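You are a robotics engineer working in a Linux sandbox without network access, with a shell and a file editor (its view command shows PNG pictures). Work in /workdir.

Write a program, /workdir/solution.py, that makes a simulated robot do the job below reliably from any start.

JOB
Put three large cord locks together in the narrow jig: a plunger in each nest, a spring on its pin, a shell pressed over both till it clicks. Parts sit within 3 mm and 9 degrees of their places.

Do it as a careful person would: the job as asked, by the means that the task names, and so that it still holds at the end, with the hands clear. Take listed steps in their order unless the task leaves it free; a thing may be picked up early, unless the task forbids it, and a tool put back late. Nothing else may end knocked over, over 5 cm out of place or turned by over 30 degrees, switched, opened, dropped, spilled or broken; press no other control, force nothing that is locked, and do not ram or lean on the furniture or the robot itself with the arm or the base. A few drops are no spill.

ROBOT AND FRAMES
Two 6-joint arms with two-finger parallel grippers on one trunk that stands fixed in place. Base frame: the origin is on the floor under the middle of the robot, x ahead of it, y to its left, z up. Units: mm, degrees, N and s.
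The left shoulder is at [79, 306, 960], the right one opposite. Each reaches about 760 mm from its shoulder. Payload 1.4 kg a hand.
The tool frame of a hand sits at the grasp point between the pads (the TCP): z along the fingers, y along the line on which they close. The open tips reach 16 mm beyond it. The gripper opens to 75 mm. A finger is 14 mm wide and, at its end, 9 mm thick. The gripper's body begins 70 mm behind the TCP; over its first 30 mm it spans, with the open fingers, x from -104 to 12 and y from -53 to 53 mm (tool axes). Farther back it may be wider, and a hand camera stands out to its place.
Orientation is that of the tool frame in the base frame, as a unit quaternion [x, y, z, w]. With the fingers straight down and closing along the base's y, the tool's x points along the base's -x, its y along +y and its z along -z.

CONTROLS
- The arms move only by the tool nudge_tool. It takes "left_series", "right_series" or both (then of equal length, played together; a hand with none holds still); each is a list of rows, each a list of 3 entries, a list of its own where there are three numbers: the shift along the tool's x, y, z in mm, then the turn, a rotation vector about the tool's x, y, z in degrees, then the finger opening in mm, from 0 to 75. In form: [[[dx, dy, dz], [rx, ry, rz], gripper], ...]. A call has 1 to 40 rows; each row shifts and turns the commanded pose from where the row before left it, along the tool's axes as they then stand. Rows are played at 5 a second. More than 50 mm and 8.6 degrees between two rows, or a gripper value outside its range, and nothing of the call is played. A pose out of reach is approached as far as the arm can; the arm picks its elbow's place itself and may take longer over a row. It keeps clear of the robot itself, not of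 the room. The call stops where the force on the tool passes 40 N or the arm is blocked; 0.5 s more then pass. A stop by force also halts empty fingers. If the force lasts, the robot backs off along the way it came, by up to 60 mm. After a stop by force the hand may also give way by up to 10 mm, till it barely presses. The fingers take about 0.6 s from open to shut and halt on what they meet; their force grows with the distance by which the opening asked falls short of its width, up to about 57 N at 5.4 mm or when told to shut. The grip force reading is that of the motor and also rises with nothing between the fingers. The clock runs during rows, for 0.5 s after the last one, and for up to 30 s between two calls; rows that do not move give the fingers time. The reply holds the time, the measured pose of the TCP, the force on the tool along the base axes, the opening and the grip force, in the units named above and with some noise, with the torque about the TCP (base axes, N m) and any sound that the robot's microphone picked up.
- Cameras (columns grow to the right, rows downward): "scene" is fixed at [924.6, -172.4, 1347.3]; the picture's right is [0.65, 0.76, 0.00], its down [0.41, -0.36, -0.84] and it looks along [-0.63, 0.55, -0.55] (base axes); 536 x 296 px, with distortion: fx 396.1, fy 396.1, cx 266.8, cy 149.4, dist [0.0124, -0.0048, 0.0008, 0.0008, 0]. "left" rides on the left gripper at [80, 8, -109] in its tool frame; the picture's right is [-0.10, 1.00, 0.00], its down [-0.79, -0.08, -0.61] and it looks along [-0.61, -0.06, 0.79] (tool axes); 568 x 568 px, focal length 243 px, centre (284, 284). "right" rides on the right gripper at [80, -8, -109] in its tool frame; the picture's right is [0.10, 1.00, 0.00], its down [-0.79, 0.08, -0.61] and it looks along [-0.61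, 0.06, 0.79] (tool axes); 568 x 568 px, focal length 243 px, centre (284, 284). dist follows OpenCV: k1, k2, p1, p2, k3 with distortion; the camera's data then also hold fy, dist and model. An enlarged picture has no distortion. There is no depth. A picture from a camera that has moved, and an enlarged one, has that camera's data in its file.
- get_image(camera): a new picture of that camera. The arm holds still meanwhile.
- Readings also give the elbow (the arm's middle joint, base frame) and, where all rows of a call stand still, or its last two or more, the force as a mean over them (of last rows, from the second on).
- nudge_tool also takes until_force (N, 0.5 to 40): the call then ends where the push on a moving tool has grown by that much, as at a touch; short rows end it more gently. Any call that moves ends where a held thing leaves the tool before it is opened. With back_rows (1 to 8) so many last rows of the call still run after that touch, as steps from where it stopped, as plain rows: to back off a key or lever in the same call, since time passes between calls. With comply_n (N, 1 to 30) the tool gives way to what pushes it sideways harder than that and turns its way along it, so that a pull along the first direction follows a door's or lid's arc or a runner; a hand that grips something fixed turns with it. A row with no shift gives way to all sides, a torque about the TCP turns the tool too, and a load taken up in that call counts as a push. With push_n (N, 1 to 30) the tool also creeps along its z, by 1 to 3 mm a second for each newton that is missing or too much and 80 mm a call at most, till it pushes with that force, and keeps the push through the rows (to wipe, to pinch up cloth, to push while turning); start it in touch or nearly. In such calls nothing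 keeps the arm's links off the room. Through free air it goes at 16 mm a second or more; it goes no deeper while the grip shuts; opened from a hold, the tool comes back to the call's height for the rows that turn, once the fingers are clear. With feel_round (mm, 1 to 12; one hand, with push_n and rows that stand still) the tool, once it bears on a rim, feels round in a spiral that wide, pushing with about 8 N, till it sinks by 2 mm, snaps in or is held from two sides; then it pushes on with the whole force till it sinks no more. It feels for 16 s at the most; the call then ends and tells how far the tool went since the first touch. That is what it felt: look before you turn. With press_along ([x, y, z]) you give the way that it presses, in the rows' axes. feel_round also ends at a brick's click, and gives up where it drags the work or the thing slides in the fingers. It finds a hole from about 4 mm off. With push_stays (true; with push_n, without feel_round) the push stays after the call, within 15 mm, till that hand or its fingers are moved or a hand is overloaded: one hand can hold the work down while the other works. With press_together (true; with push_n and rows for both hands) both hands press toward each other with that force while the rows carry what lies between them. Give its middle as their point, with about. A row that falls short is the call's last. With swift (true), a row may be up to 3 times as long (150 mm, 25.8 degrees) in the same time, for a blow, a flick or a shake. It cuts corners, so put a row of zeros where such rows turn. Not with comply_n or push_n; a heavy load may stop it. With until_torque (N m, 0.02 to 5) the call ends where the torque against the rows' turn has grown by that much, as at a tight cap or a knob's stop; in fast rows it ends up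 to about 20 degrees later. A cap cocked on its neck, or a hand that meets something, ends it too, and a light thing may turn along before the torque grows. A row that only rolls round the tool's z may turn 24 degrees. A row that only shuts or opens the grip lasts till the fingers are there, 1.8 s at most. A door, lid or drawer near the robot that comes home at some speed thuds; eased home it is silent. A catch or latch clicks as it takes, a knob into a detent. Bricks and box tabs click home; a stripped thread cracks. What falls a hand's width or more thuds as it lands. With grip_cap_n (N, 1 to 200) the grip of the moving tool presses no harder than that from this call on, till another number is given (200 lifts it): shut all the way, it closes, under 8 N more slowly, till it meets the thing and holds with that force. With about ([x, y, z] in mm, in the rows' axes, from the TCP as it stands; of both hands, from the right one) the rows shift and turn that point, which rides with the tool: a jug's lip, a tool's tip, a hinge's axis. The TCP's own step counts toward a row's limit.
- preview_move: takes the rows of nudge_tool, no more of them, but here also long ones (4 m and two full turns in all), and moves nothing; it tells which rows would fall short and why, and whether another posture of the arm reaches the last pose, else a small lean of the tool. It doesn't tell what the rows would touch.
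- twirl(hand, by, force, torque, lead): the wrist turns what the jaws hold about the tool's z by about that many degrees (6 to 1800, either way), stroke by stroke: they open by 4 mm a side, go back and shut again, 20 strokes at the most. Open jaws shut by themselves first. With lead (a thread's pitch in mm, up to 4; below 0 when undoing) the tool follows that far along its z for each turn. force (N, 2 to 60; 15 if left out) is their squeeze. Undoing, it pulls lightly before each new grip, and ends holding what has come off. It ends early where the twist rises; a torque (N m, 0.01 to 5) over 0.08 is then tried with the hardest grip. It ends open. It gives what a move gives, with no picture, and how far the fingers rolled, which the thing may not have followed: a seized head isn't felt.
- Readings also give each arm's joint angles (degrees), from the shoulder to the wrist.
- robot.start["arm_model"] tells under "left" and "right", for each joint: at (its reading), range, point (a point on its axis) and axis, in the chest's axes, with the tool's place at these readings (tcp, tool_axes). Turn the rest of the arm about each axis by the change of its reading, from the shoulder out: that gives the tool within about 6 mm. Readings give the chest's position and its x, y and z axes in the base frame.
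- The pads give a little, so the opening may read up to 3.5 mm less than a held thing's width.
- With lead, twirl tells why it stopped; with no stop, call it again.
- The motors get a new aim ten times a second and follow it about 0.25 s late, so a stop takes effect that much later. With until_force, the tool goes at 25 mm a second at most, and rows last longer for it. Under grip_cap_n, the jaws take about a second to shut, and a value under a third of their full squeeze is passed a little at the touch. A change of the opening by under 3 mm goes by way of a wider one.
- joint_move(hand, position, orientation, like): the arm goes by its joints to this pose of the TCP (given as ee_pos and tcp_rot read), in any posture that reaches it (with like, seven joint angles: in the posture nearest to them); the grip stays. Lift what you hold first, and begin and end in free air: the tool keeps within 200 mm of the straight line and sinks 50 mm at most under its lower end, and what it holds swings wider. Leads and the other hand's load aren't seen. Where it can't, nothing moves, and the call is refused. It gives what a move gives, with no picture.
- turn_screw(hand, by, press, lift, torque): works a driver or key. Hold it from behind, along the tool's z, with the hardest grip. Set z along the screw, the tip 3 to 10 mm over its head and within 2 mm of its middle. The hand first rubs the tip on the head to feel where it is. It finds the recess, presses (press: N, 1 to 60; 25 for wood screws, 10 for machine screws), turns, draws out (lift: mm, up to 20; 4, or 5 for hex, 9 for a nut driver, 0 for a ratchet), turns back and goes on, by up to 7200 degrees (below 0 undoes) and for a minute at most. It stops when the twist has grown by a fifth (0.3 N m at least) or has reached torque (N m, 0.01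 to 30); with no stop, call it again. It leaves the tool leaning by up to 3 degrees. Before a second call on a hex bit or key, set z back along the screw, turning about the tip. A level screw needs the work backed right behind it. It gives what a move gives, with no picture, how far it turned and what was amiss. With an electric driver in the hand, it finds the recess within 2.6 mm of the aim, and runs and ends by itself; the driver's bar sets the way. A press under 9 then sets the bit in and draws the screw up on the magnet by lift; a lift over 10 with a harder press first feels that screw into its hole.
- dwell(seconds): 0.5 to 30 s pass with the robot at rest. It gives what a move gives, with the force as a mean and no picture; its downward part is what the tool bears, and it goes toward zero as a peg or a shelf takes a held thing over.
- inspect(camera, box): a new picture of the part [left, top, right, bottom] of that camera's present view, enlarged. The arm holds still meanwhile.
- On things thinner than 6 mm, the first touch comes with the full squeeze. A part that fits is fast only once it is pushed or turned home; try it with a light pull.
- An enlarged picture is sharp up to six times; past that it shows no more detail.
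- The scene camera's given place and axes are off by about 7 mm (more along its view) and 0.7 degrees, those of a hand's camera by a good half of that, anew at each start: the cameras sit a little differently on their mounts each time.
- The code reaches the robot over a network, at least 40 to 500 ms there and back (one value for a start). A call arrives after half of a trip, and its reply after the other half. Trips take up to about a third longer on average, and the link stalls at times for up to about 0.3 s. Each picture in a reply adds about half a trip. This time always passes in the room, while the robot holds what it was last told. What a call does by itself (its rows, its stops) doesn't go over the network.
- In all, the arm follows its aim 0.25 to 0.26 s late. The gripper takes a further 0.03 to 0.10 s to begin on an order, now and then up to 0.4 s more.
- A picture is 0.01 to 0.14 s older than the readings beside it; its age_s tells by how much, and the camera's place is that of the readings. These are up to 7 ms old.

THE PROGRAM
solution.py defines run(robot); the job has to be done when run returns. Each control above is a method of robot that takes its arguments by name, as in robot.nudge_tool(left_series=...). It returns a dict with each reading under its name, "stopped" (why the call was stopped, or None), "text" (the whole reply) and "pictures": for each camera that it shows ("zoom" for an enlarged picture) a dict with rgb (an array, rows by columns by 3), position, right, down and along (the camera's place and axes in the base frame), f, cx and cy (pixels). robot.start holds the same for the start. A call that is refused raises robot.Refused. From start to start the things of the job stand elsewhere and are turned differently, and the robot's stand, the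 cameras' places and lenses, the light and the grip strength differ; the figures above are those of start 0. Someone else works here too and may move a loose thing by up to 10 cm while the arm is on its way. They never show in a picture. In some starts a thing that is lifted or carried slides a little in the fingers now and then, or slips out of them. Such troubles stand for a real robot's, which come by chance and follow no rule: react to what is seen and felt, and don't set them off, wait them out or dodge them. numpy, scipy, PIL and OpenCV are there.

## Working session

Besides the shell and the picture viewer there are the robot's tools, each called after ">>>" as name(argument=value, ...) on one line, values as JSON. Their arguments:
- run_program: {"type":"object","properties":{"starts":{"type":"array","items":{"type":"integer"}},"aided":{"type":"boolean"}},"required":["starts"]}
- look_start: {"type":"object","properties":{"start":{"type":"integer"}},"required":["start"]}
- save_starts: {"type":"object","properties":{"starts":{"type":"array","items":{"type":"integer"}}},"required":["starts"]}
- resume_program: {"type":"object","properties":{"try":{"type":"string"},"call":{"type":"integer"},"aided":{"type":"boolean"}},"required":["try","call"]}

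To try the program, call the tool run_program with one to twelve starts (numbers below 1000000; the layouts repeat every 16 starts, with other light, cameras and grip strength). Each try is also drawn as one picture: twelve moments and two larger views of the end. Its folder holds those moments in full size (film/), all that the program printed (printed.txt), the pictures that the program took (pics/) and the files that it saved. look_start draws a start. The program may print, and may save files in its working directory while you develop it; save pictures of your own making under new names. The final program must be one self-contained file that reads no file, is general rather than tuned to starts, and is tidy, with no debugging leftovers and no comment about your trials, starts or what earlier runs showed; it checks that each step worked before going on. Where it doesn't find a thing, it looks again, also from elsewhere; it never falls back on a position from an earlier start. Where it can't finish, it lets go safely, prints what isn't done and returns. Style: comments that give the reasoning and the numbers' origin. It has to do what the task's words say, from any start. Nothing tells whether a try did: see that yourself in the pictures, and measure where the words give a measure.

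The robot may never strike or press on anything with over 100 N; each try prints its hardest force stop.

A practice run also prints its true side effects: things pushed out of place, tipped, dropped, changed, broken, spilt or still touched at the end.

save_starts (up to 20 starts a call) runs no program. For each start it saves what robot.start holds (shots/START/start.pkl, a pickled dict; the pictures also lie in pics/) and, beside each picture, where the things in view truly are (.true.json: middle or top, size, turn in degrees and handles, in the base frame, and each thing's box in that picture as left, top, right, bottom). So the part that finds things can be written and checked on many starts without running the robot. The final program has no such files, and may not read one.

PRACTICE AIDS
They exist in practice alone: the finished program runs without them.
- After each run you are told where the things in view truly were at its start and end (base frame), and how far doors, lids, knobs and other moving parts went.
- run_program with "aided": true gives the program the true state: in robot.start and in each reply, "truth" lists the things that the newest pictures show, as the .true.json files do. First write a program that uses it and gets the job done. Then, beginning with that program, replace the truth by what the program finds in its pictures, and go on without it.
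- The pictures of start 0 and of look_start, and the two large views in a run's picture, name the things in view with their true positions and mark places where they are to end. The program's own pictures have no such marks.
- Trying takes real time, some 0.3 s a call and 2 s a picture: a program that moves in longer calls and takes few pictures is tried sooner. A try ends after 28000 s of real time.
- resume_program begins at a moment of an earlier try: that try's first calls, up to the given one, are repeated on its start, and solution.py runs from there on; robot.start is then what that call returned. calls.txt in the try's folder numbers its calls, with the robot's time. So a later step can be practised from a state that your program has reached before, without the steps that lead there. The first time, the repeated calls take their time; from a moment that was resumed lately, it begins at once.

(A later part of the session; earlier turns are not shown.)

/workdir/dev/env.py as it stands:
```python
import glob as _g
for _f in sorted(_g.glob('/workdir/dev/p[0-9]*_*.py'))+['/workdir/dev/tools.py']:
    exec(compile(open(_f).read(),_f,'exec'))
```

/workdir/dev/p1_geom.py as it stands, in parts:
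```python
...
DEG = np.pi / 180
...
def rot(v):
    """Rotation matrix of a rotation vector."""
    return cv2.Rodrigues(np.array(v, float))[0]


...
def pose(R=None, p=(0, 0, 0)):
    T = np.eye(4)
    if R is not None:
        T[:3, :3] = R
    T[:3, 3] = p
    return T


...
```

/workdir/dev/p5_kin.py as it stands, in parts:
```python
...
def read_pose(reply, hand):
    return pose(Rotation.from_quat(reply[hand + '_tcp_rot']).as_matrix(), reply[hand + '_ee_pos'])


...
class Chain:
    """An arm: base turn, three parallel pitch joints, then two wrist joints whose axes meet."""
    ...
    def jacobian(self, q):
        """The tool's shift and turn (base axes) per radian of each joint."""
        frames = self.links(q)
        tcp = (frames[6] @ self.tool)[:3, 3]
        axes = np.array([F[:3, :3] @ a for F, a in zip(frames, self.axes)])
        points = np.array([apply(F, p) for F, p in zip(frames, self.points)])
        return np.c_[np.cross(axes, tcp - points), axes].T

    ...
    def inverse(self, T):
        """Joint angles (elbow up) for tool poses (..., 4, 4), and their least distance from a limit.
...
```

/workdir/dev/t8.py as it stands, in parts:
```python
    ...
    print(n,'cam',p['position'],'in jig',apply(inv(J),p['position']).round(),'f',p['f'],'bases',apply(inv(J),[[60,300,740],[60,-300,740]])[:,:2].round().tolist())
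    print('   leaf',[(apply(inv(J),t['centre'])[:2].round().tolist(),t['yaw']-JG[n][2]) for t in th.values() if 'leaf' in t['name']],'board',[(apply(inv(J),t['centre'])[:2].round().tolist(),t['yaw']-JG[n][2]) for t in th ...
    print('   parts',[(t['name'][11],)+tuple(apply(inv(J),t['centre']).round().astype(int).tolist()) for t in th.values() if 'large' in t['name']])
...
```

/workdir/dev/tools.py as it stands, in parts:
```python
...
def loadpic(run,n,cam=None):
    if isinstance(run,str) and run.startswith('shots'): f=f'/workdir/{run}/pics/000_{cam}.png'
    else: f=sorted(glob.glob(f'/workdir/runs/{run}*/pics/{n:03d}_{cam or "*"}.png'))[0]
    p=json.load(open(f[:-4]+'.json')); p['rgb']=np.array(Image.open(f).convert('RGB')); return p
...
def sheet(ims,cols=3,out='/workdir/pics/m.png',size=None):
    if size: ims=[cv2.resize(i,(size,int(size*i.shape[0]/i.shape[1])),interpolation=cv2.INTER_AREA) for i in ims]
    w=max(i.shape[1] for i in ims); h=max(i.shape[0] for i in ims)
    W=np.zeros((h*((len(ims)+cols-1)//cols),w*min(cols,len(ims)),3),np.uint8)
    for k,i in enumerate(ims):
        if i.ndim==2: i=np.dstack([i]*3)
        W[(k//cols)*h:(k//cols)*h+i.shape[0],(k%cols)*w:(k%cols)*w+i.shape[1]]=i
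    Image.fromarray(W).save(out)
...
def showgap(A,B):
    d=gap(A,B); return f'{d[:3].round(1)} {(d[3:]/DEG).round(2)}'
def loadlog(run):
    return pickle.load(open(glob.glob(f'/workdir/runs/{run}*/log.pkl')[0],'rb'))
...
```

View /workdir/pics/m.png

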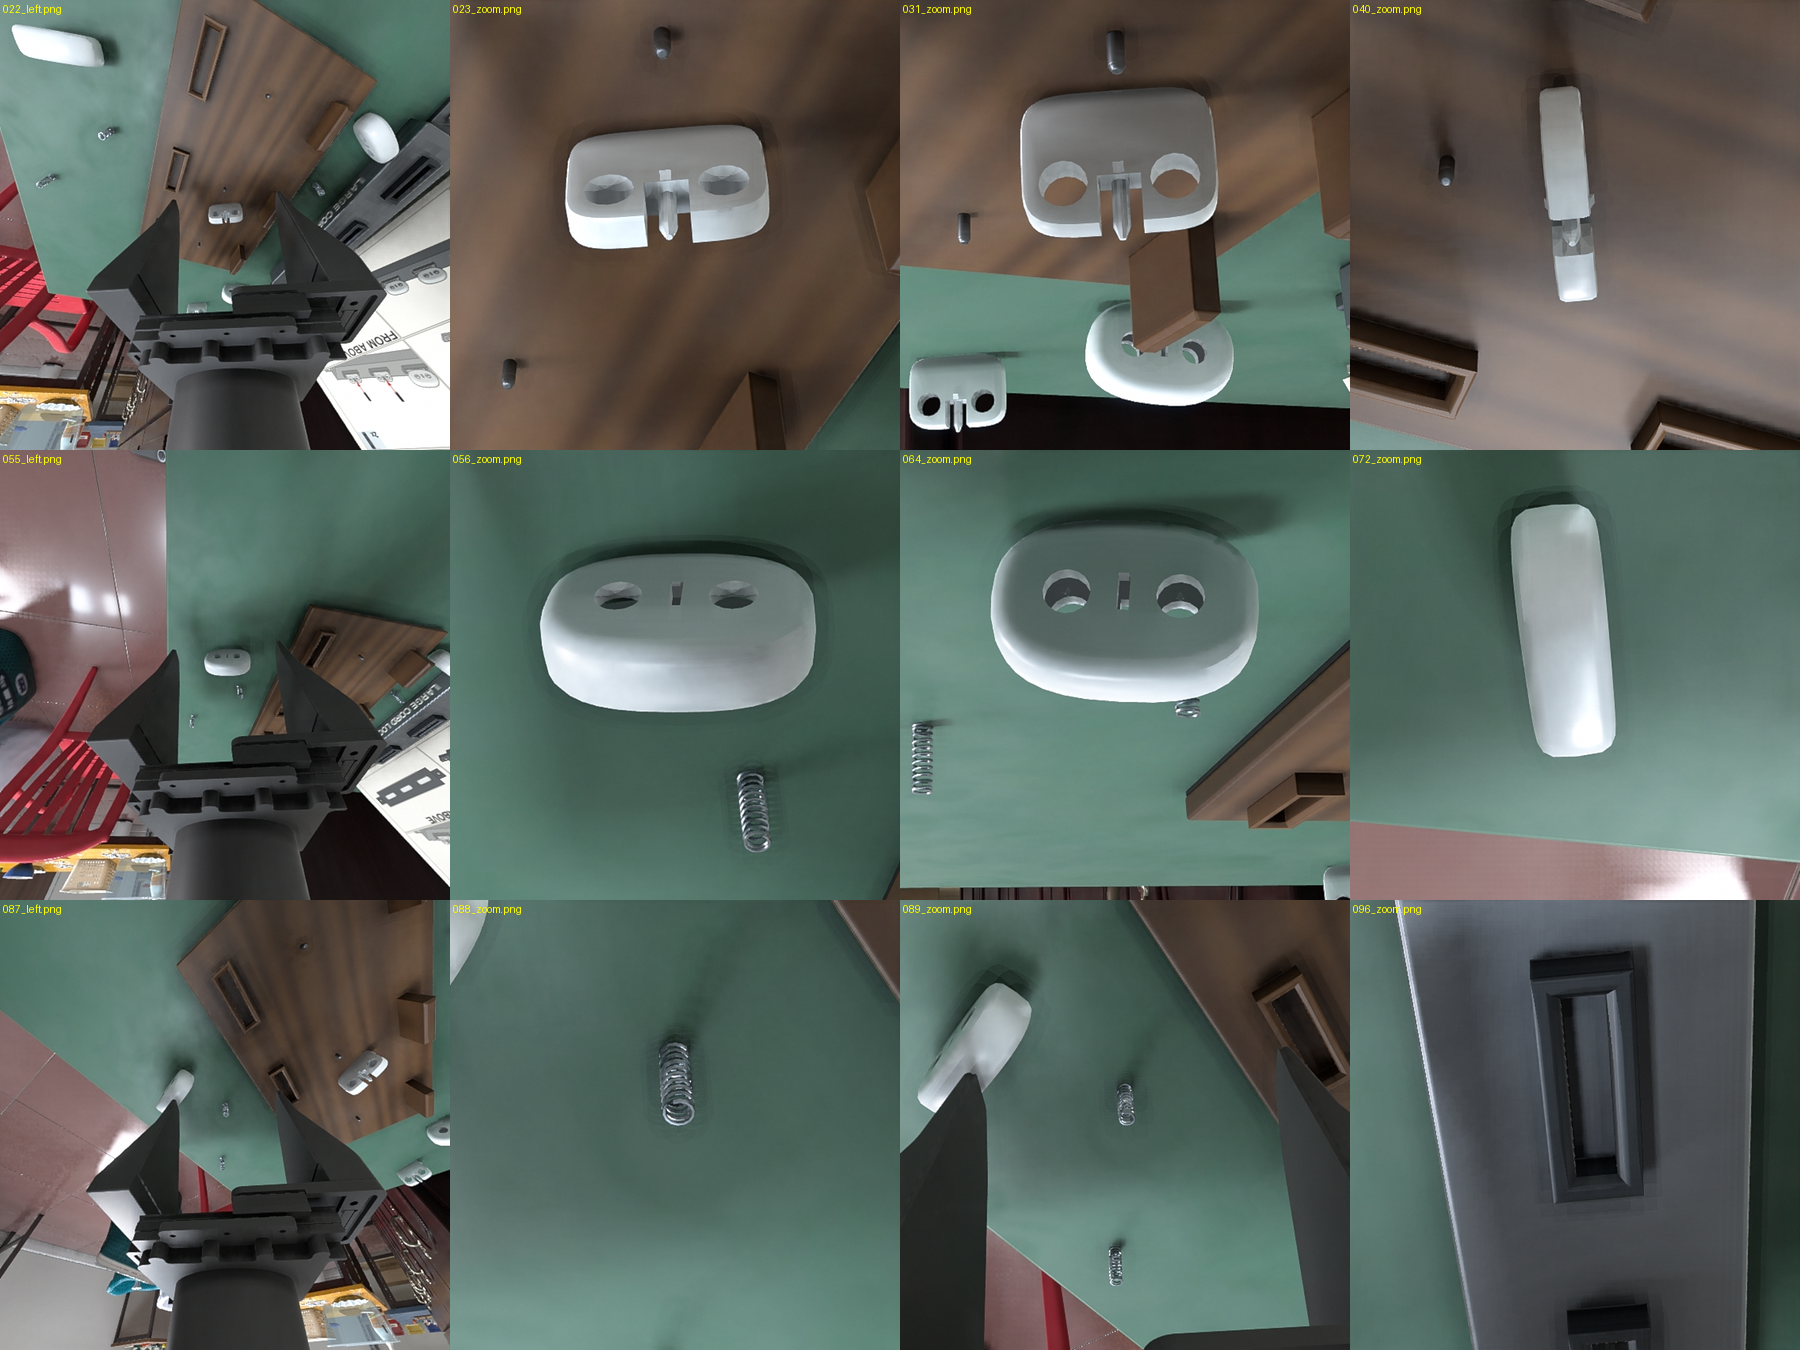

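```bash
cd /workdir/dev; sed -i "s/t\['yaw'\]-JG/t.get('yaw',999)-JG/g" t8.py; python t8.py | tail -37
```

```text
   other [(-533, -139), (-441, -139), (-349, -139), (-348, -232), (-440, -232)]
7 cam [ 268.6  454.1 1514.2] in jig [-516. -297.  774.] f 379.4 bases [[-362.0, -506.0], [238.0, -506.0]]
   leaf [([-6.0, 185.0], -3.0)] board [([-0.0, -138.0], 0.0), ([473.0, 56.0], 1089)]
   parts [('p', 149, -33, 12), ('p', -224, -161, 12), ('p', 84, -231, 3), ('s', 206, -97, 8), ('s', -169, -153, 14), ('s', 42, -48, 14), ('s', 148, -224, 14)]
   other [(-347, -232), (-349, -138), (-439, -232), (-441, -138)]
8 cam [ 801.4 -406.1 1552.8] in jig [ 542. -188.  813.] f 387.3 bases [[-482.0, -213.0], [-57.0, -637.0]]
   leaf [([-18.0, 199.0], 14.0)] board [([14.0, -124.0], -4.0)]
   parts [('p', 54, -67, 21), ('s', -91, -241, 8), ('p', 232, -133, 12), ('p', -163, -58, 12), ('s', -148, -131, 14), ('s', 172, -77, 14), ('s', 29, -230, 14)]
   other [(-349, -139), (-348, -233)]
9 cam [ 697.6 -702.4 1370.3] in jig [ 678. -570.  630.] f 396.1 bases [[-482.0, -312.0], [-57.0, -736.0]]
   leaf [] board [([0.0, -139.0], 0.0)]
   parts [('p', 46, -247, 12), ('p', -265, -107, 12), ('p', 21, -231, 3), ('s', 144, -218, 14), ('s', 130, -86, 6), ('s', -48, -45, 14)]
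   other [(-349, -139), (-347, -233), (-441, -139), (-439, -233), (-533, -139)]
10 cam [ 616.4 -745.  1397.2] in jig [ 550. -507.  657.] f 396.1 bases [[-582.0, -162.0], [-158.0, -586.0]]
   leaf [([8.0, 132.0], -2.0)] board [([-8.0, -118.0], -6.0)]
   parts [('p', -172, -173, 12), ('p', -30, -248, 12), ('p', 156, -116, 12), ('s', -102, -288, 8), ('s', 14, -274, 14), ('s', -147, -144, 6), ('s', -24, -115, 23)]
   other [(-348, -232), (-349, -139), (-441, -139)]
11 cam [-116.4 -169.  1337.8] in jig [-578. -585.  598.] f 396.1 bases [[-402.0, -116.0], [-402.0, -716.0]]
   leaf [([-16.0, 175.0], 11.0), ([-487.0, 193.0], 0.0)] board [([16.0, -143.0], -1.0)]
   parts [('p', -142, -210, 12), ('s', -178, -26, 8), ('p', -36, -80, 21), ('s', -156, -55, 8), ('p', 26, -248, 12), ('s', 145, -181, 6), ('s', 135, -28, 14), ('s', -137, -117, 14)]
   other []
12 cam [ 367.  -612.6 1389.4] in jig [ 701. -249.  649.] f 396.1 bases [[-212.0, -556.0], [388.0, -556.0]]
   leaf [] board [([-0.0, -138.0], 0.0)]
   parts [('p', 140, -245, 12), ('p', 77, -237, 12), ('p', 233, -92, 12), ('s', -104, -225, 14), ('s', -86, -51, 6), ('s', 15, -274, 14)]
   other [(-347, -232), (-349, -138), (-439, -232), (-441, -138)]
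13 cam [1228.2  -82.1 1376.5] in jig [ 766. -498.  636.] f 396.1 bases [[-402.0, -116.0], [-402.0, -716.0]]
   leaf [([-11.0, 230.0], -6.0), ([-487.0, 193.0], 0.0)] board [([0.0, -138.0], 0.0)]
   parts [('p', -206, -32, 12), ('p', -23, -287, 12), ('p', -230, -114, 12), ('s', -162, -169, 14), ('s', 103, -232, 14), ('s', 167, -198, 14)]
   other [(-349, -138), (-347, -232)]
14 cam [1038.3   16.  1413.9] in jig [ 576. -400.  674.] f 396.1 bases [[-402.0, -116.0], [-402.0, -716.0]]
   leaf [([-39.0, 155.0], -5.0), ([-487.0, 193.0], 0.0)] board [([0.0, -138.0], 0.0)]
   parts [('p', 69, -37, 12), ('p', 135, -127, 15), ('p', 159, -196, 12), ('s', -113, -55, 8), ('s', 155, -46, 14), ('s', -69, -253, 14), ('s', -161, -124, 14)]
   other [(-349, -138), (-347, -232)]
15 cam [ 635.  -724.1 1510.9] in jig [ 549. -479.  771.] f 396.1 bases [[-582.0, -162.0], [-158.0, -586.0]]
   leaf [([-488.0, 192.0], 0.0)] board [([0.0, -139.0], 0.0)]
   parts [('p', -103, -126, 21), ('p', 221, -8, 12), ('p', 36, -129, 21), ('s', -170, -113, 14), ('s', 149, -45, 14), ('s', -147, -48, 14)]
   other [(-349, -139), (-442, -138), (-348, -232), (-533, -139)]
```

View /workdir/pics/m.png

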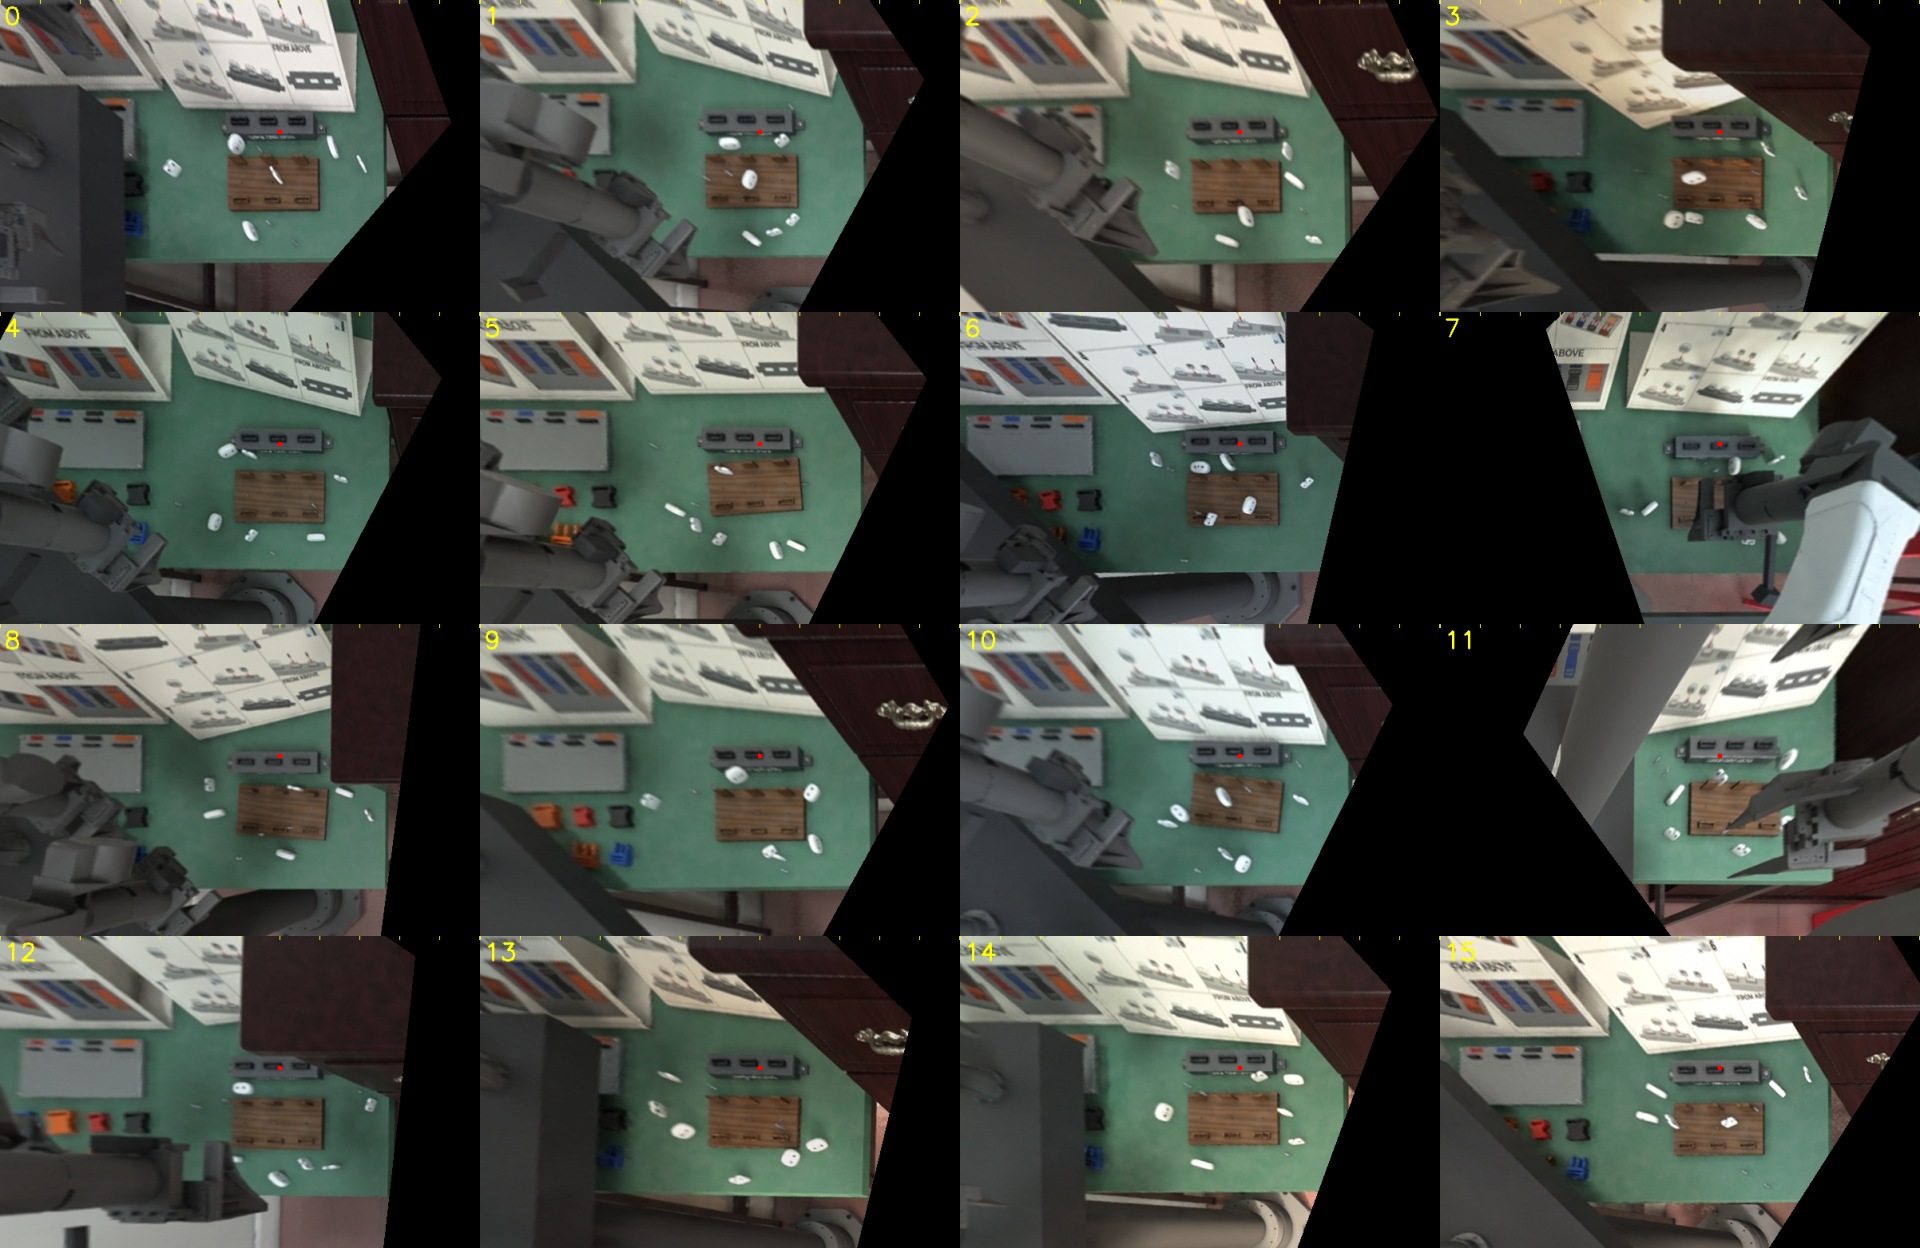

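```bash
cd /workdir/dev
cat > t9.py <<'EOF'
from env import *
ims=[]
for n,c in((88,(284,230)),(56,(382,455)),(64,(28,390))):
    im=loadpic('004',n)['rgb']; im=cv2.copyMakeBorder(im,80,80,80,80,cv2.BORDER_REPLICATE)[c[1]+10:c[1]+150,c[0]+30:c[0]+130]
    ims.append(cv2.resize(im,None,fx=6,fy=6,interpolation=cv2.INTER_CUBIC))
sheet(ims,3)
EOF
python t9.py
```

```text
(no output)
```

View /workdir/pics/m.png

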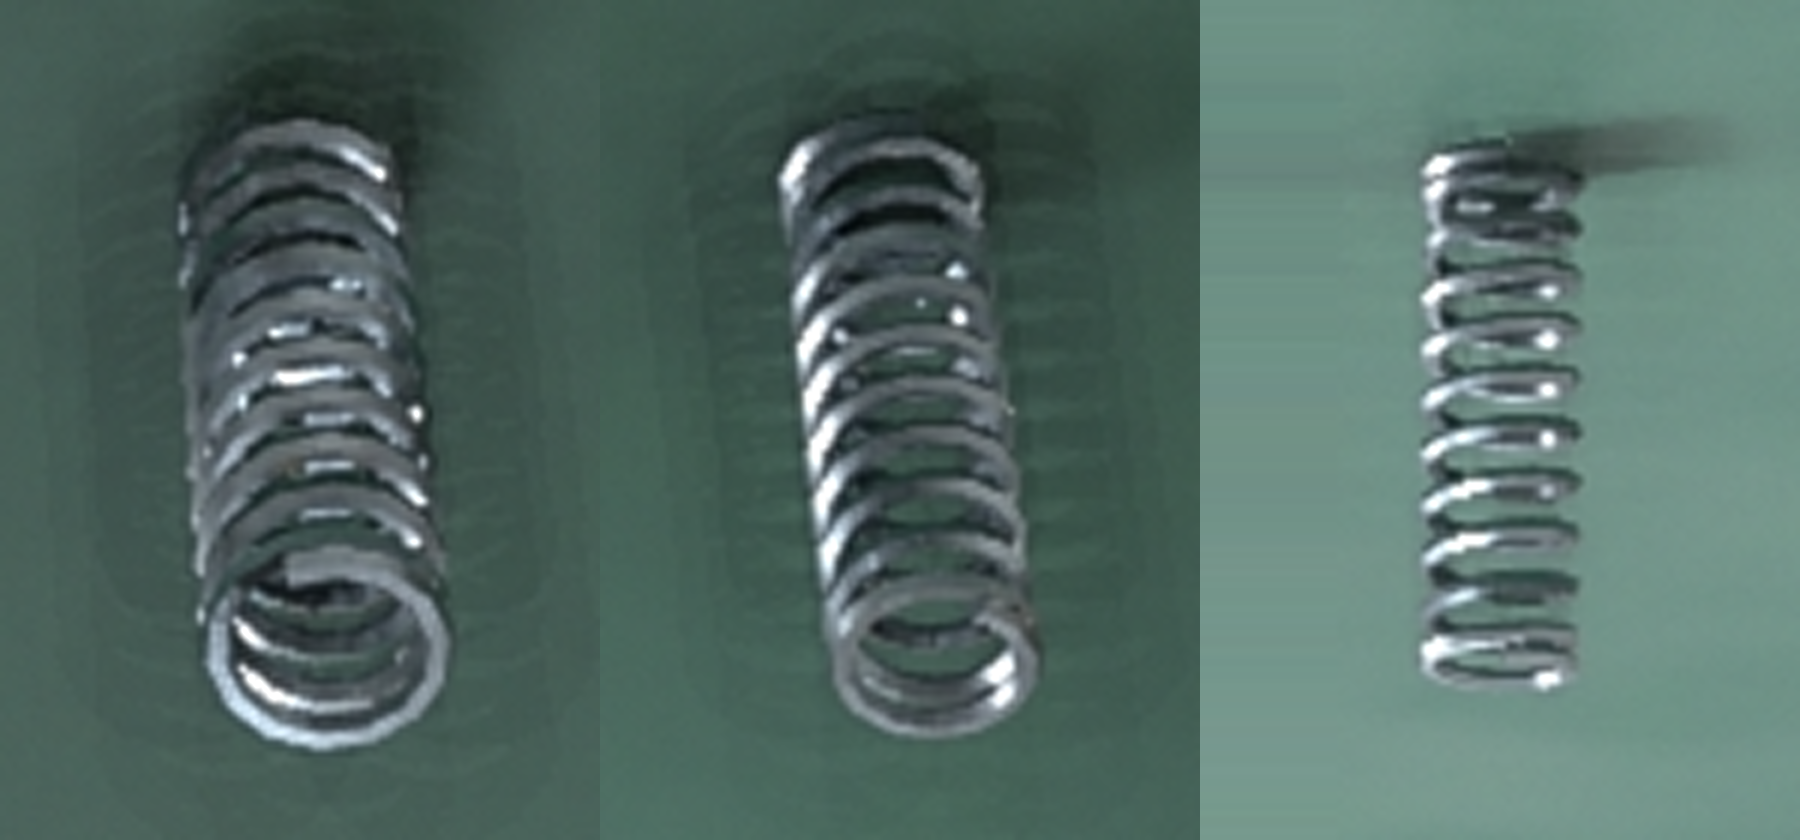

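```bash
cd /workdir/dev; cat > t10.py <<'EOF'
from env import *
import sys
for run in ('004','005','006'):
    start,log=loadlog(run); ch={h:Chain(start,h) for h in('left','right')}
    cmd={h:read_pose(start,h) for h in ch}; prev={h:ch[h].inverse(cmd[h])[0] for h in ch}
    print(run); k=0
    for n,name,tag,kw,r,last in log:
        if name!='nudge_tool': continue
        h='left' if 'left_series' in kw else 'right'
        for s,t,w in kw[h+'_series']: cmd[h]=cmd[h]@pose(rot(np.array(t)*DEG),s)
        T=read_pose(r,h)
        if r['stopped']: cmd[h]=T
        qc=ch[h].inverse(cmd[h])[0]; q=ch[h].inverse(T)[0]
        k+=1
        if (run!='006' and k%4==0) or (run=='006' and k<14): print(n,h[0],tag,'lag',showgap(cmd[h],T),'dq',((qc-q)/DEG).round(2),'moved',np.sign(qc-prev[h]).astype(int),'q',(q/DEG).round(0),'F',r[h+'_ft_force'])
        prev[h]=qc
EOF
python t10.py | cut -c1-220; ls -la *.pkl; sed -n 1,60p t7.py
```

```text
004
-rw-r--r-- 1 agent agent   1069 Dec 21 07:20 c1.pkl
-rw-r--r-- 1 agent agent    420 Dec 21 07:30 c2.pkl
-rw-r--r-- 1 agent agent   5777 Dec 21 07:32 c4.pkl
-rw-r--r-- 1 agent agent 112783 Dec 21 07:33 c5.pkl
-rw-r--r-- 1 agent agent   3760 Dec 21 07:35 c7.pkl
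-rw-r--r-- 1 agent agent   5338 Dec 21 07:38 jigs.pkl
from env import *
st,log=loadlog('006'); h='left'; c=Chain(st,h)
jig=Node(shift(462,466,740),JIG); prev=None; rows={}
for i,l in enumerate(log):
    if l[1]=='inspect' and l[3]['camera']==h:
        v=View(pic_of(l)); v.cam=Node(v.read,mm=8,deg=4); Tr=read_pose(l[5],h); Cn=inv(v.read)@Tr; v.blockers=[(hand_shape(20),Cn@shift(3,1,0))]
        if prev is None: print(register(v,[jig],6)); C=Cn
        else: v.cam.T=prev@v.read
        p=fit([(v,jig)],blurs=(8,4,2,1,1)); prev=v.cam.T@inv(v.read); cmd=log[i-1][4]['cmd']
        rows.setdefault(l[2],[]).append(np.r_[gap(v.read@C,cmd)[:3],gap(v.cam.T@C,cmd)[:3],(c.inverse(v.read@C)[0]-c.inverse(cmd)[0])/DEG])
for m,R in rows.items():
    R=np.array(R)[1:]; print(m,'mean',R.mean(0),'\n   sd',R.std(0))
print(np.array(rows['plain']))
sheet([cv2.resize(pic_of(log[-1])['rgb'],None,fx=2,fy=2),draw(v,[jig])],2)Traceback (most recent call last):
  File "/workdir/dev/t10.py", line 7, in <module>
    for n,name,tag,kw,r,last in log:
        ^^^^^^^^^^^^^^^^^^^^
ValueError: not enough values to unpack (expected 6, got 4)
```

```bash
cd /workdir/dev; sed -i "s/for run in ('004','005','006')/for run in ('005','006')/" t10.py; python t10.py | cut -c1-220
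```

```text
005
12 l fing lag [2.2 0.1 1.9] [-0.18 -0.88  0.65] dq [-0.06 -0.67  0.66 -0.85  0.24  0.6 ] moved [-1 -1  1 -1 -1  1] q [27. 43. 68. 69. 90. 87.] F [7.7, -4.4, 0.2]
25 r kin lag [2.5 0.2 2.5] [ 0.54 -0.86  0.69] dq [-0.25 -0.37  0.28 -0.65 -0.57 -0.83] moved [-1 -1  1 -1 -1 -1] q [ 14.  38.  88.  37.  74. -87.] F [2.8, 2.2, -1.2]
37 r kin lag [ 2. -1.  2.] [-0.11 -0.41 -0.83] dq [-0.12 -0.5   0.34 -0.47  0.44  0.67] moved [ 1 -1  1 -1  1  1] q [21. 41. 81. 42. 64. 43.] F [7.6, 2.2, -1.1]
49 r kin lag [ 2.9 -0.9  2.2] [ 0.25 -1.22 -0.88] dq [-0.12 -0.41  0.38 -0.84  0.8   0.61] moved [ 1 -1  1 -1  1  1] q [ 41.  33.  93.  39. 109. -12.] F [5.9, 5.0, 0.0]
61 r kin lag [2.9 2.1 3.8] [ 0.92 -0.11 -0.46] dq [-0.22  0.91 -2.7   1.3  -0.79  0.22] moved [-1 -1  1  1 -1  1] q [25. 66. 37. 80. 89. 17.] F [10.1, 4.3, 0.1]
70 r play lag [5.5 0.7 4. ] [ 0.08 -0.99  0.53] dq [-0.12  0.15 -1.05 -0.03  0.18 -0.76] moved [ 1 -1  1 -1  1  1] q [30. 50. 67. 44. 93. 10.] F [8.0, 4.7, -1.0]
78 r play lag [ 3.   0.6 -0.2] [-0.37 -0.13  0.26] dq [ 0.01  0.86 -1.51  0.71  0.28 -0.37] moved [ 1  1 -1  1  1  1] q [30. 49. 68. 43. 93. 10.] F [-8.3, -5.2, 0.2]
86 r play lag [6.3 1.  5. ] [ 0.32 -1.2   0.69] dq [-0.17 -0.03 -0.91 -0.31 -0.   -0.92] moved [-1 -1  1 -1 -1 -1] q [30. 49. 68. 43. 93. 10.] F [5.6, 3.9, -2.0]
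94 r play lag [3.5 0.3 2. ] [ 0.02 -0.54  0.44] dq [-0.1   0.22 -0.77  0.04  0.05 -0.59] moved [-1  1  1 -1 -1 -1] q [30. 49. 67. 44. 93. 10.] F [0.5, 0.3, -0.2]
102 r shell lag [ 0.6  0.6 -0.6] [0.19 0.46 0.99] dq [-0.1   0.54 -0.87  0.61 -0.61 -1.  ] moved [ 1  1 -1  1 -1 -1] q [36. 53. 67. 50. 89. -9.] F [-0.7, -0.2, 2.6]
112 r shell lag [ 3.4 -0.4 -0.5] [ 0.66 -0.63  1.  ] dq [-0.26  0.25 -0.26 -0.51 -0.75 -1.26] moved [-1 -1  1  1 -1 -1] q [-10.   3.  96.  81.  91.  -9.] F [4.8, -0.2, 1.9]
122 l kin lag [-2.4 -4.6  4.2] [-0.82 -0.89 -0.14] dq [ 0.61 -0.88  0.95 -1.25  0.23  0.41] moved [ 1 -1  1 -1  1  1] q [44. 41. 82. 31. 94. 65.] F [6.3, -5.1, -0.9]
134 l kin lag [-6.4 -0.3 -1.1] [0.5  0.24 0.36] dq [ 0.69 -0.41  0.79  0.31  0.43  0.97] moved [ 1  1 -1  1  1  1] q [53. 51. 59. 52. 98. 99.] F [-5.8, 8.3, -0.9]
146 l kin lag [-2.3 -3.7  4. ] [-0.12 -1.27 -1.  ] dq [ 0.79 -0.99  1.16 -1.29  0.59 -0.57] moved [ 1 -1  1 -1  1 -1] q [ 43.  33. 100.  19. 102. -33.] F [4.7, -4.2, -0.9]
157 l play lag [-8.5 -1.6 -2.1] [ 0.32  0.91 -1.14] dq [ 0.55 -2.51  5.34 -1.93 -0.51 -0.43] moved [-1  1 -1  1 -1 -1] q [39. 73. 21. 64. 93.  9.] F [-3.9, 2.7, 1.9]
165 l play lag [-5.5 -5.8  4.5] [-0.79 -0.32 -0.77] dq [ 0.69 -2.49  4.02 -2.28 -0.41  0.07] moved [ 1 -1  1 -1  1  1] q [39. 70. 30. 61. 93.  9.] F [8.1, -6.7, 0.2]
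173 l play lag [-6.5 -4.2 -0.3] [-0.09  0.32 -1.03] dq [ 0.65 -1.15  2.3  -0.96 -0.39 -0.26] moved [ 1  1 -1  1  1  1] q [38. 69. 31. 60. 93.  9.] F [-6.4, 5.2, -0.5]
181 l play lag [-6.6 -3.8  4.1] [-0.31  0.15 -0.71] dq [ 0.62 -2.36  3.77 -1.49 -0.35  0.03] moved [-1  1 -1  1 -1 -1] q [39. 71. 26. 62. 93.  9.] F [-0.2, 0.0, -2.8]
189 l play lag [-5.2 -5.3  1.6] [-0.55 -0.27 -0.74] dq [ 0.67 -2.39  4.47 -2.63 -0.26  0.03] moved [ 1 -1  1 -1  1  1] q [39. 71. 27. 62. 93.  9.] F [6.1, -5.7, -0.2]
199 l shell lag [-2.4 -3.7  2.4] [-0.63 -0.79  0.23] dq [ 0.63 -0.69  0.79 -0.77  0.37  0.84] moved [ 1 -1  1 -1  1  1] q [ 45.  39.  94.  29. 113.  49.] F [4.5, -5.1, -2.2]
006
1 l  lag [ 3.   0.3 -3. ] [-0.47 -0.55  0.03] dq [-0.14  0.61 -0.31 -0.67 -0.63  0.1 ] moved [-1  1 -1 -1 -1 -1] q [-20.  47.  79.  36.  84. -19.] F [0.6, 0.4, 2.4]
2 l plain lag [ 2.6  0.9 -2.4] [-0.23 -0.42 -0.04] dq [-0.12  0.56 -0.39 -0.48 -0.39 -0.04] moved [-1  1 -1 -1 -1 -1] q [-20.  47.  79.  35.  84. -19.] F [-6.7, -2.3, 1.0]
4 l plain lag [ 3.1 -0.4 -1.9] [-0.25 -0.42  0.07] dq [ 0.04  0.53 -0.44 -0.42 -0.32  0.23] moved [ 1  1 -1  1  1  1] q [-20.  47.  79.  35.  84. -19.] F [-7.8, -2.7, 1.4]
6 l plain lag [ 2.7 -0.1 -1.6] [-0.25 -0.42  0.07] dq [-0.01  0.42 -0.34 -0.41 -0.33  0.18] moved [-1 -1  1  1 -1 -1] q [-20.  47.  78.  35.  84. -19.] F [-6.5, -2.2, 0.8]
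8 l plain lag [ 0.8 -0.  -1.8] [-0.23 -0.42 -0.04] dq [-0.09  0.05  0.4  -0.77 -0.38 -0.01] moved [-1 -1  1 -1 -1 -1] q [-20.  47.  79.  35.  84. -19.] F [2.6, 0.4, 2.2]
10 l plain lag [ 1.6 -0.2 -2.2] [-0.23 -0.3  -0.04] dq [-0.02  0.33 -0.03 -0.51 -0.32  0.04] moved [ 1  1 -1  1  1  1] q [-20.  47.  79.  35.  84. -19.] F [-1.3, -0.9, 1.2]
12 l plain lag [ 2.6 -0.9 -0.7] [-0.25 -0.42  0.07] dq [ 0.07  0.26 -0.24 -0.36 -0.3   0.26] moved [ 1 -1  1 -1  1  1] q [-20.  47.  79.  35.  84. -19.] F [2.9, 0.0, 1.4]
14 l plain lag [ 1.9 -1.3  0.2] [-0.23 -0.42 -0.04] dq [ 0.1   0.01  0.   -0.35 -0.32  0.17] moved [-1 -1  1  1 -1 -1] q [-20.  47.  79.  35.  84. -19.] F [-1.4, -1.0, -0.3]
16 l plain lag [ 1.2 -1.   0.1] [-0.34 -0.19 -0.06] dq [ 0.03  0.11 -0.22  0.04 -0.37  0.1 ] moved [-1  1 -1  1 -1 -1] q [-20.  47.  79.  35.  84. -19.] F [-4.2, -1.6, -1.3]
18 l plain lag [-0.5 -1.8 -2.2] [-0.45  0.17 -0.08] dq [ 0.05  0.23  0.07  0.   -0.36  0.09] moved [ 1  1 -1  1  1  1] q [-20.  48.  78.  35.  84. -19.] F [-8.1, -3.4, 1.3]
20 l plain lag [ 0.2 -1.3  1.1] [-0.25 -0.19  0.07] dq [ 0.06 -0.24  0.19 -0.07 -0.24  0.22] moved [ 1 -1  1 -1  1  1] q [-20.  48.  79.  35.  84. -19.] F [5.2, 2.5, -0.5]
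22 l plain lag [ 1.  -1.   0.5] [-0.25 -0.3   0.07] dq [ 0.03 -0.08  0.07 -0.22 -0.28  0.21] moved [ 1  1 -1 -1  1  1] q [-20.  48.  79.  35.  84. -19.] F [-0.3, 0.2, -0.6]
24 l dither lag [-1.8 -1.8 -1.5] [-0.25  0.28  0.07] dq [ 0.08 -0.07  0.45 -0.05 -0.08  0.19] moved [-1  1 -1  1 -1 -1] q [-20.  48.  78.  35.  83. -19.] F [-8.2, -1.9, 0.8]
```

```bash
cd /workdir/dev; cat > t11.py <<'EOF'
from env import *
for run in ('006',):
    start,log=loadlog(run); ch={h:Chain(start,h) for h in('left','right')}
    cmd={h:read_pose(start,h) for h in ch}; D=[]
    for n,name,tag,kw,r,last in log:
        if name!='nudge_tool': continue
        h='left' if 'left_series' in kw else 'right'
        for s,t,w in kw[h+'_series']: cmd[h]=cmd[h]@pose(rot(np.array(t)*DEG),s)
        T=read_pose(r,h); qc=ch[h].inverse(cmd[h])[0]; q=ch[h].inverse(T)[0]
        J=ch[h].jacobian(q); tau=J.T@np.r_[np.array(r[h+'_ft_force'])/1000,r[h+'_ft_torque']]
        D.append(np.r_[(qc-q),tau])
    D=np.array(D)
    for k in range(6):
        a=np.polyfit(D[:,k],D[:,6+k],1); print(k,'K Nm/rad',a[0].round(1),'off deg',(-a[1]/a[0]/DEG).round(2),'corr',np.corrcoef(D[:,k],D[:,6+k])[0,1].round(2),'tau range',D[:,6+k].min().round(2),D[:,6+k].max().round(2),'dq',(D[:,k].min()/DEG).round(2),(D[:,k].max()/DEG).round(2))
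print(log[-4][4]['text'])
EOF
python t11.py
```

```text
0 K Nm/rad -9.8 off deg 0.8 corr -0.05 tau range -0.49 0.7 dq -0.18 0.19
1 K Nm/rad -28.7 off deg 0.01 corr -0.15 tau range -1.36 1.69 dq -0.38 0.61
2 K Nm/rad -6.6 off deg 2.71 corr -0.03 tau range -1.79 3.05 dq -0.78 0.65
3 K Nm/rad -21.3 off deg 1.04 corr -0.19 tau range -1.36 2.06 dq -0.77 1.15
4 K Nm/rad -0.3 off deg -4.61 corr -0.01 tau range -0.19 0.19 dq -0.72 0.01
5 K Nm/rad -1.3 off deg 2.57 corr -0.09 tau range -0.09 0.18 dq -0.58 0.26
2.99 times; it has an f, cx and cy of its own
```

```bash
cd /workdir/dev; cat cal5.py | head -60; cat cal4.py | head -50; cat cal7.py | head -40
```

```text
from cal4 import *
P,Tj,Tb,Tc,cams=pickle.load(open('c4.pkl','rb'))
board=body(mboard,P,Tb); jig=body(mjig,dict(P,ta=17.2,tb=4.7,ia=15.8,ib=3.4),Tj)
out={}
for h in('right','left'):
    D=[]; prev=None
    for l in log:
        if l[1]=='inspect' and l[3]['camera']==h and l[2] in('kin','play'):
            v=handview(l)
            if l[2]=='kin': v.cam.T=cams[l[0]]
            else:
                if prev is None: register(v,[board,jig],7)
                else: v.cam.T=prev@v.read; fit([(v,board),(v,jig)],blurs=(6,4,2,1,1))
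                prev=v.cam.T@inv(v.read)
            D.append((l[2],v.read,v.cam.T,l[5],v.cam.cov))
    out[h]=D
pickle.dump(out,open('c5.pkl','wb'))
from cal1 import *
def mboard(P):
    s=Shape().solid(box(P['bl'],P['bw'],(P['b0'],P['bh'])))
    for k in(-1,0,1):
        x=k*P['bp']
        s.solid(box((x-P['tl'],x+P['tl']),(P['ty']-P['tw'],P['ty']+P['tw']),(P['bh'],P['th'])))
        s.solid(box((x-P['sl'],x+P['sl']),(P['sy']-P['sw'],P['sy']+P['sw']),(P['bh'],P['sh'])))
    return s
P=dict(bl=110,bw=64,b0=3,bh=9,bp=74,tl=14.5,ty=47,tw=2.8,th=31,sl=18,sy=-42,sw=5.8,sh=14.5,jl=103,jw=25,jh=16.5,el=126,ew=11,eh=3,np=66.5,nh=24,oa=19.5,ob=6.8,ta=17.2,tb=4.7,ia=15.8,ib=3.4,ih=22.5)
st,log=loadlog('005')
def handview(l,mm=8,deg=4):
    v=View(pic_of(l)); h=l[3]['camera']; v.cam=Node(v.read,mm=mm,deg=deg)
    v.blockers=[(hand_shape(l[5][h+'_width']),inv(v.read)@read_pose(l[5],h))]; return v
if __name__=='__main__':
    board=body(mboard,P,pose(rot(-45*DEG*Z),[488,-95,740]))
    sc=[View(pic_of(l)) for l in log[:2]]; cam=Node(sc[0].read,mm=8,deg=.7)
    for v in sc: v.cam=cam
    print(register(sc[1],[board],2),showgap(cam.T,cam.prior))
    jig=body(mjig,P,board.T@shift(0,130,0),mm=[30,30,.001],deg=[.001,.001,4])
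    p=Probe(sc[0],jig,[],2); G=grid(np.arange(-40,40,2.),np.arange(-40,40,2.),[0.]); s=sc[0].match(p.points+G[:,None],p.directions[None],3); jig.T=shift(G[s.argmax()])@jig.T
    fit([(v,b) for v in sc for b in(board,jig)],blurs=(4,2,1)); print(inv(board.T)@jig.T)
    ji=jig.info; jig.info=None; V=[];L=[]
    for l in log:
        if l[2]=='kin' and l[1]=='inspect':
            v=handview(l); s=register(v,[board,jig],7); print(l[0],l[3]['camera'],round(s,2),showgap(v.cam.T,v.read))
            if s>.6: V.append(v); L.append(l)
    jig.info=ji; jig.prior=jig.T.copy()
    pairs=[(v,b) for v in V+sc for b in(board,jig)]
    calib(pairs,P,[k for k in P if k not in('bl','bw','bh')],blurs=(3,2,1.5,1,1)); print(inv(board.T)@jig.T)
    pickle.dump((P,jig.T,board.T,cam.T,{l[0]:v.cam.T for l,v in zip(L,V)}),open('c4.pkl','wb'))
    sheet([draw(v,[board,jig]) for v in V[::5]],3)
from cal4 import *
def oval(a,b,n,y,k=40,n2=None):
    t=(np.arange(k)+.5)*2*np.pi/k; c,s=np.cos(t),np.sin(t)
    n=np.where(s>0,n,n2 or n)
    r=(np.abs(c)**n+np.abs(s)**n)**(-1/n)
    return np.c_[a*r*c,np.full(k,y),b*r*s]
def ring(x,y,z,r,k=16):
    t=np.arange(k+1)*2*np.pi/k; return np.c_[x+r*np.cos(t),np.full(k+1,y),z+r*np.sin(t)]
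def mshell(P):
    s=Shape().solid(np.concatenate([oval(P['Sa']-i,P['Sb']-i,P['Sn'],g*y,n2=P['Sn2']) for g in(-1,1) for y,i in((P['Sh'],P['Si0']),(P['Sy1'],P['Si1']),(P['Sy2'],0))]),crease=180,bright=True)
    for g in(-1,1):
        y=g*P['Sh']
        for e in(-1,1): s.line(ring(e*P['Shx'],y,P['Shz'],P['Shr']),g*Y,0)
        a,z0,z1=P['Sw'],P['Sw0'],P['Sw1']
        s.line([[-a,y,z0],[a,y,z0],[a,y,z1],[-a,y,z1],[-a,y,z0]],g*Y,0)
    return s
def mplung(P):
    s=Shape().solid(np.concatenate([oval(P['Pa']-i,P['Pb']-i,P['Pn'],g*y,48,n2=P['Pn2']) for g in(-1,1) for y,i in((P['Ph'],P['Pi']),(P['Ph']-P['Pi'],0))]),crease=180,bright=True,hides=False)
    a,z0,top=P['Nw'],P['Nz'],P['Pb']; h=P['Ph']
    s.cuts=[]
    e=s.edges; mid=(e[:,0]+e[:,1])/2
    keep=~((np.minimum(abs(e[:,0,0]),abs(e[:,1,0]))<a-.5)&(mid[:,2]>0))
    for k in('edges','sharp','bright','owner'): setattr(s,k,getattr(s,k)[keep])
    s.solid(box(P['Pa']-2.5,h-.2,(-P['Pb']+2.5,z0)),edges=False)
    for g in(-1,1): s.solid(box((g*(a+.1),g*(P['Pa']-2.5)),h-.1,(-P['Pb']+2.5,top-1.5)),edges=False)
    for g in(-1,1):
        y=g*h
        for e in(-1,1): s.line(ring(e*P['Phx'],y,P['Phz'],P['Phr']),g*Y)
        s.line([[-a,y,top-.5],[-a,y,z0],[a,y,z0],[a,y,top-.5]],g*Y)
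        s.line([[g*a,-h+.5,top],[g*a,h-.5,top]],Z)
    t=np.arange(12)*np.pi/6
    s.solid(np.concatenate([np.c_[r*np.cos(t),r*np.sin(t),np.full(12,z)] for r,z in((P['pr'],z0),(P['pr'],P['pz1']),(P['pr2'],P['pz2']))]),crease=180)
    return s
P=pickle.load(open('c4.pkl','rb'))[0]
P.update(Sa=21,Sb=14,Sn=2.7,Sn2=2.7,Sh=6.5,Si0=3,Sy1=5.7,Si1=.9,Sy2=3.5,Shx=9.3,Shz=-1.5,Shr=3.7,Sw=.9,Sw0=-4.5,Sw1=1.5,
 Pa=15.5,Pb=11.7,Pn=5,Pn2=5,Ph=3,Pi=.6,Nw=3.4,Nz=1.7,Phx=9,Phz=3,Phr=3.8,pr=1.4,pz1=10,pr2=.5,pz2=12.5,ta=17.2,tb=4.7,ia=15.8,ib=3.4,ih=22.3)
st4,log4=loadlog('004')
def v4(n,deg=4):
    v=View(loadpic('004',n)); v.cam=Node(v.read,mm=8,deg=deg); v.blockers=[(hand_shape(75),inv(C4))]; return v
C4=pose(View(loadpic('004',2)).read[:3,:3]); C4=inv(read_pose(st4,'left'))@View(loadpic('004',2)).read; C4[:3,3]+=[-4.4,-1.3,-.6]
```

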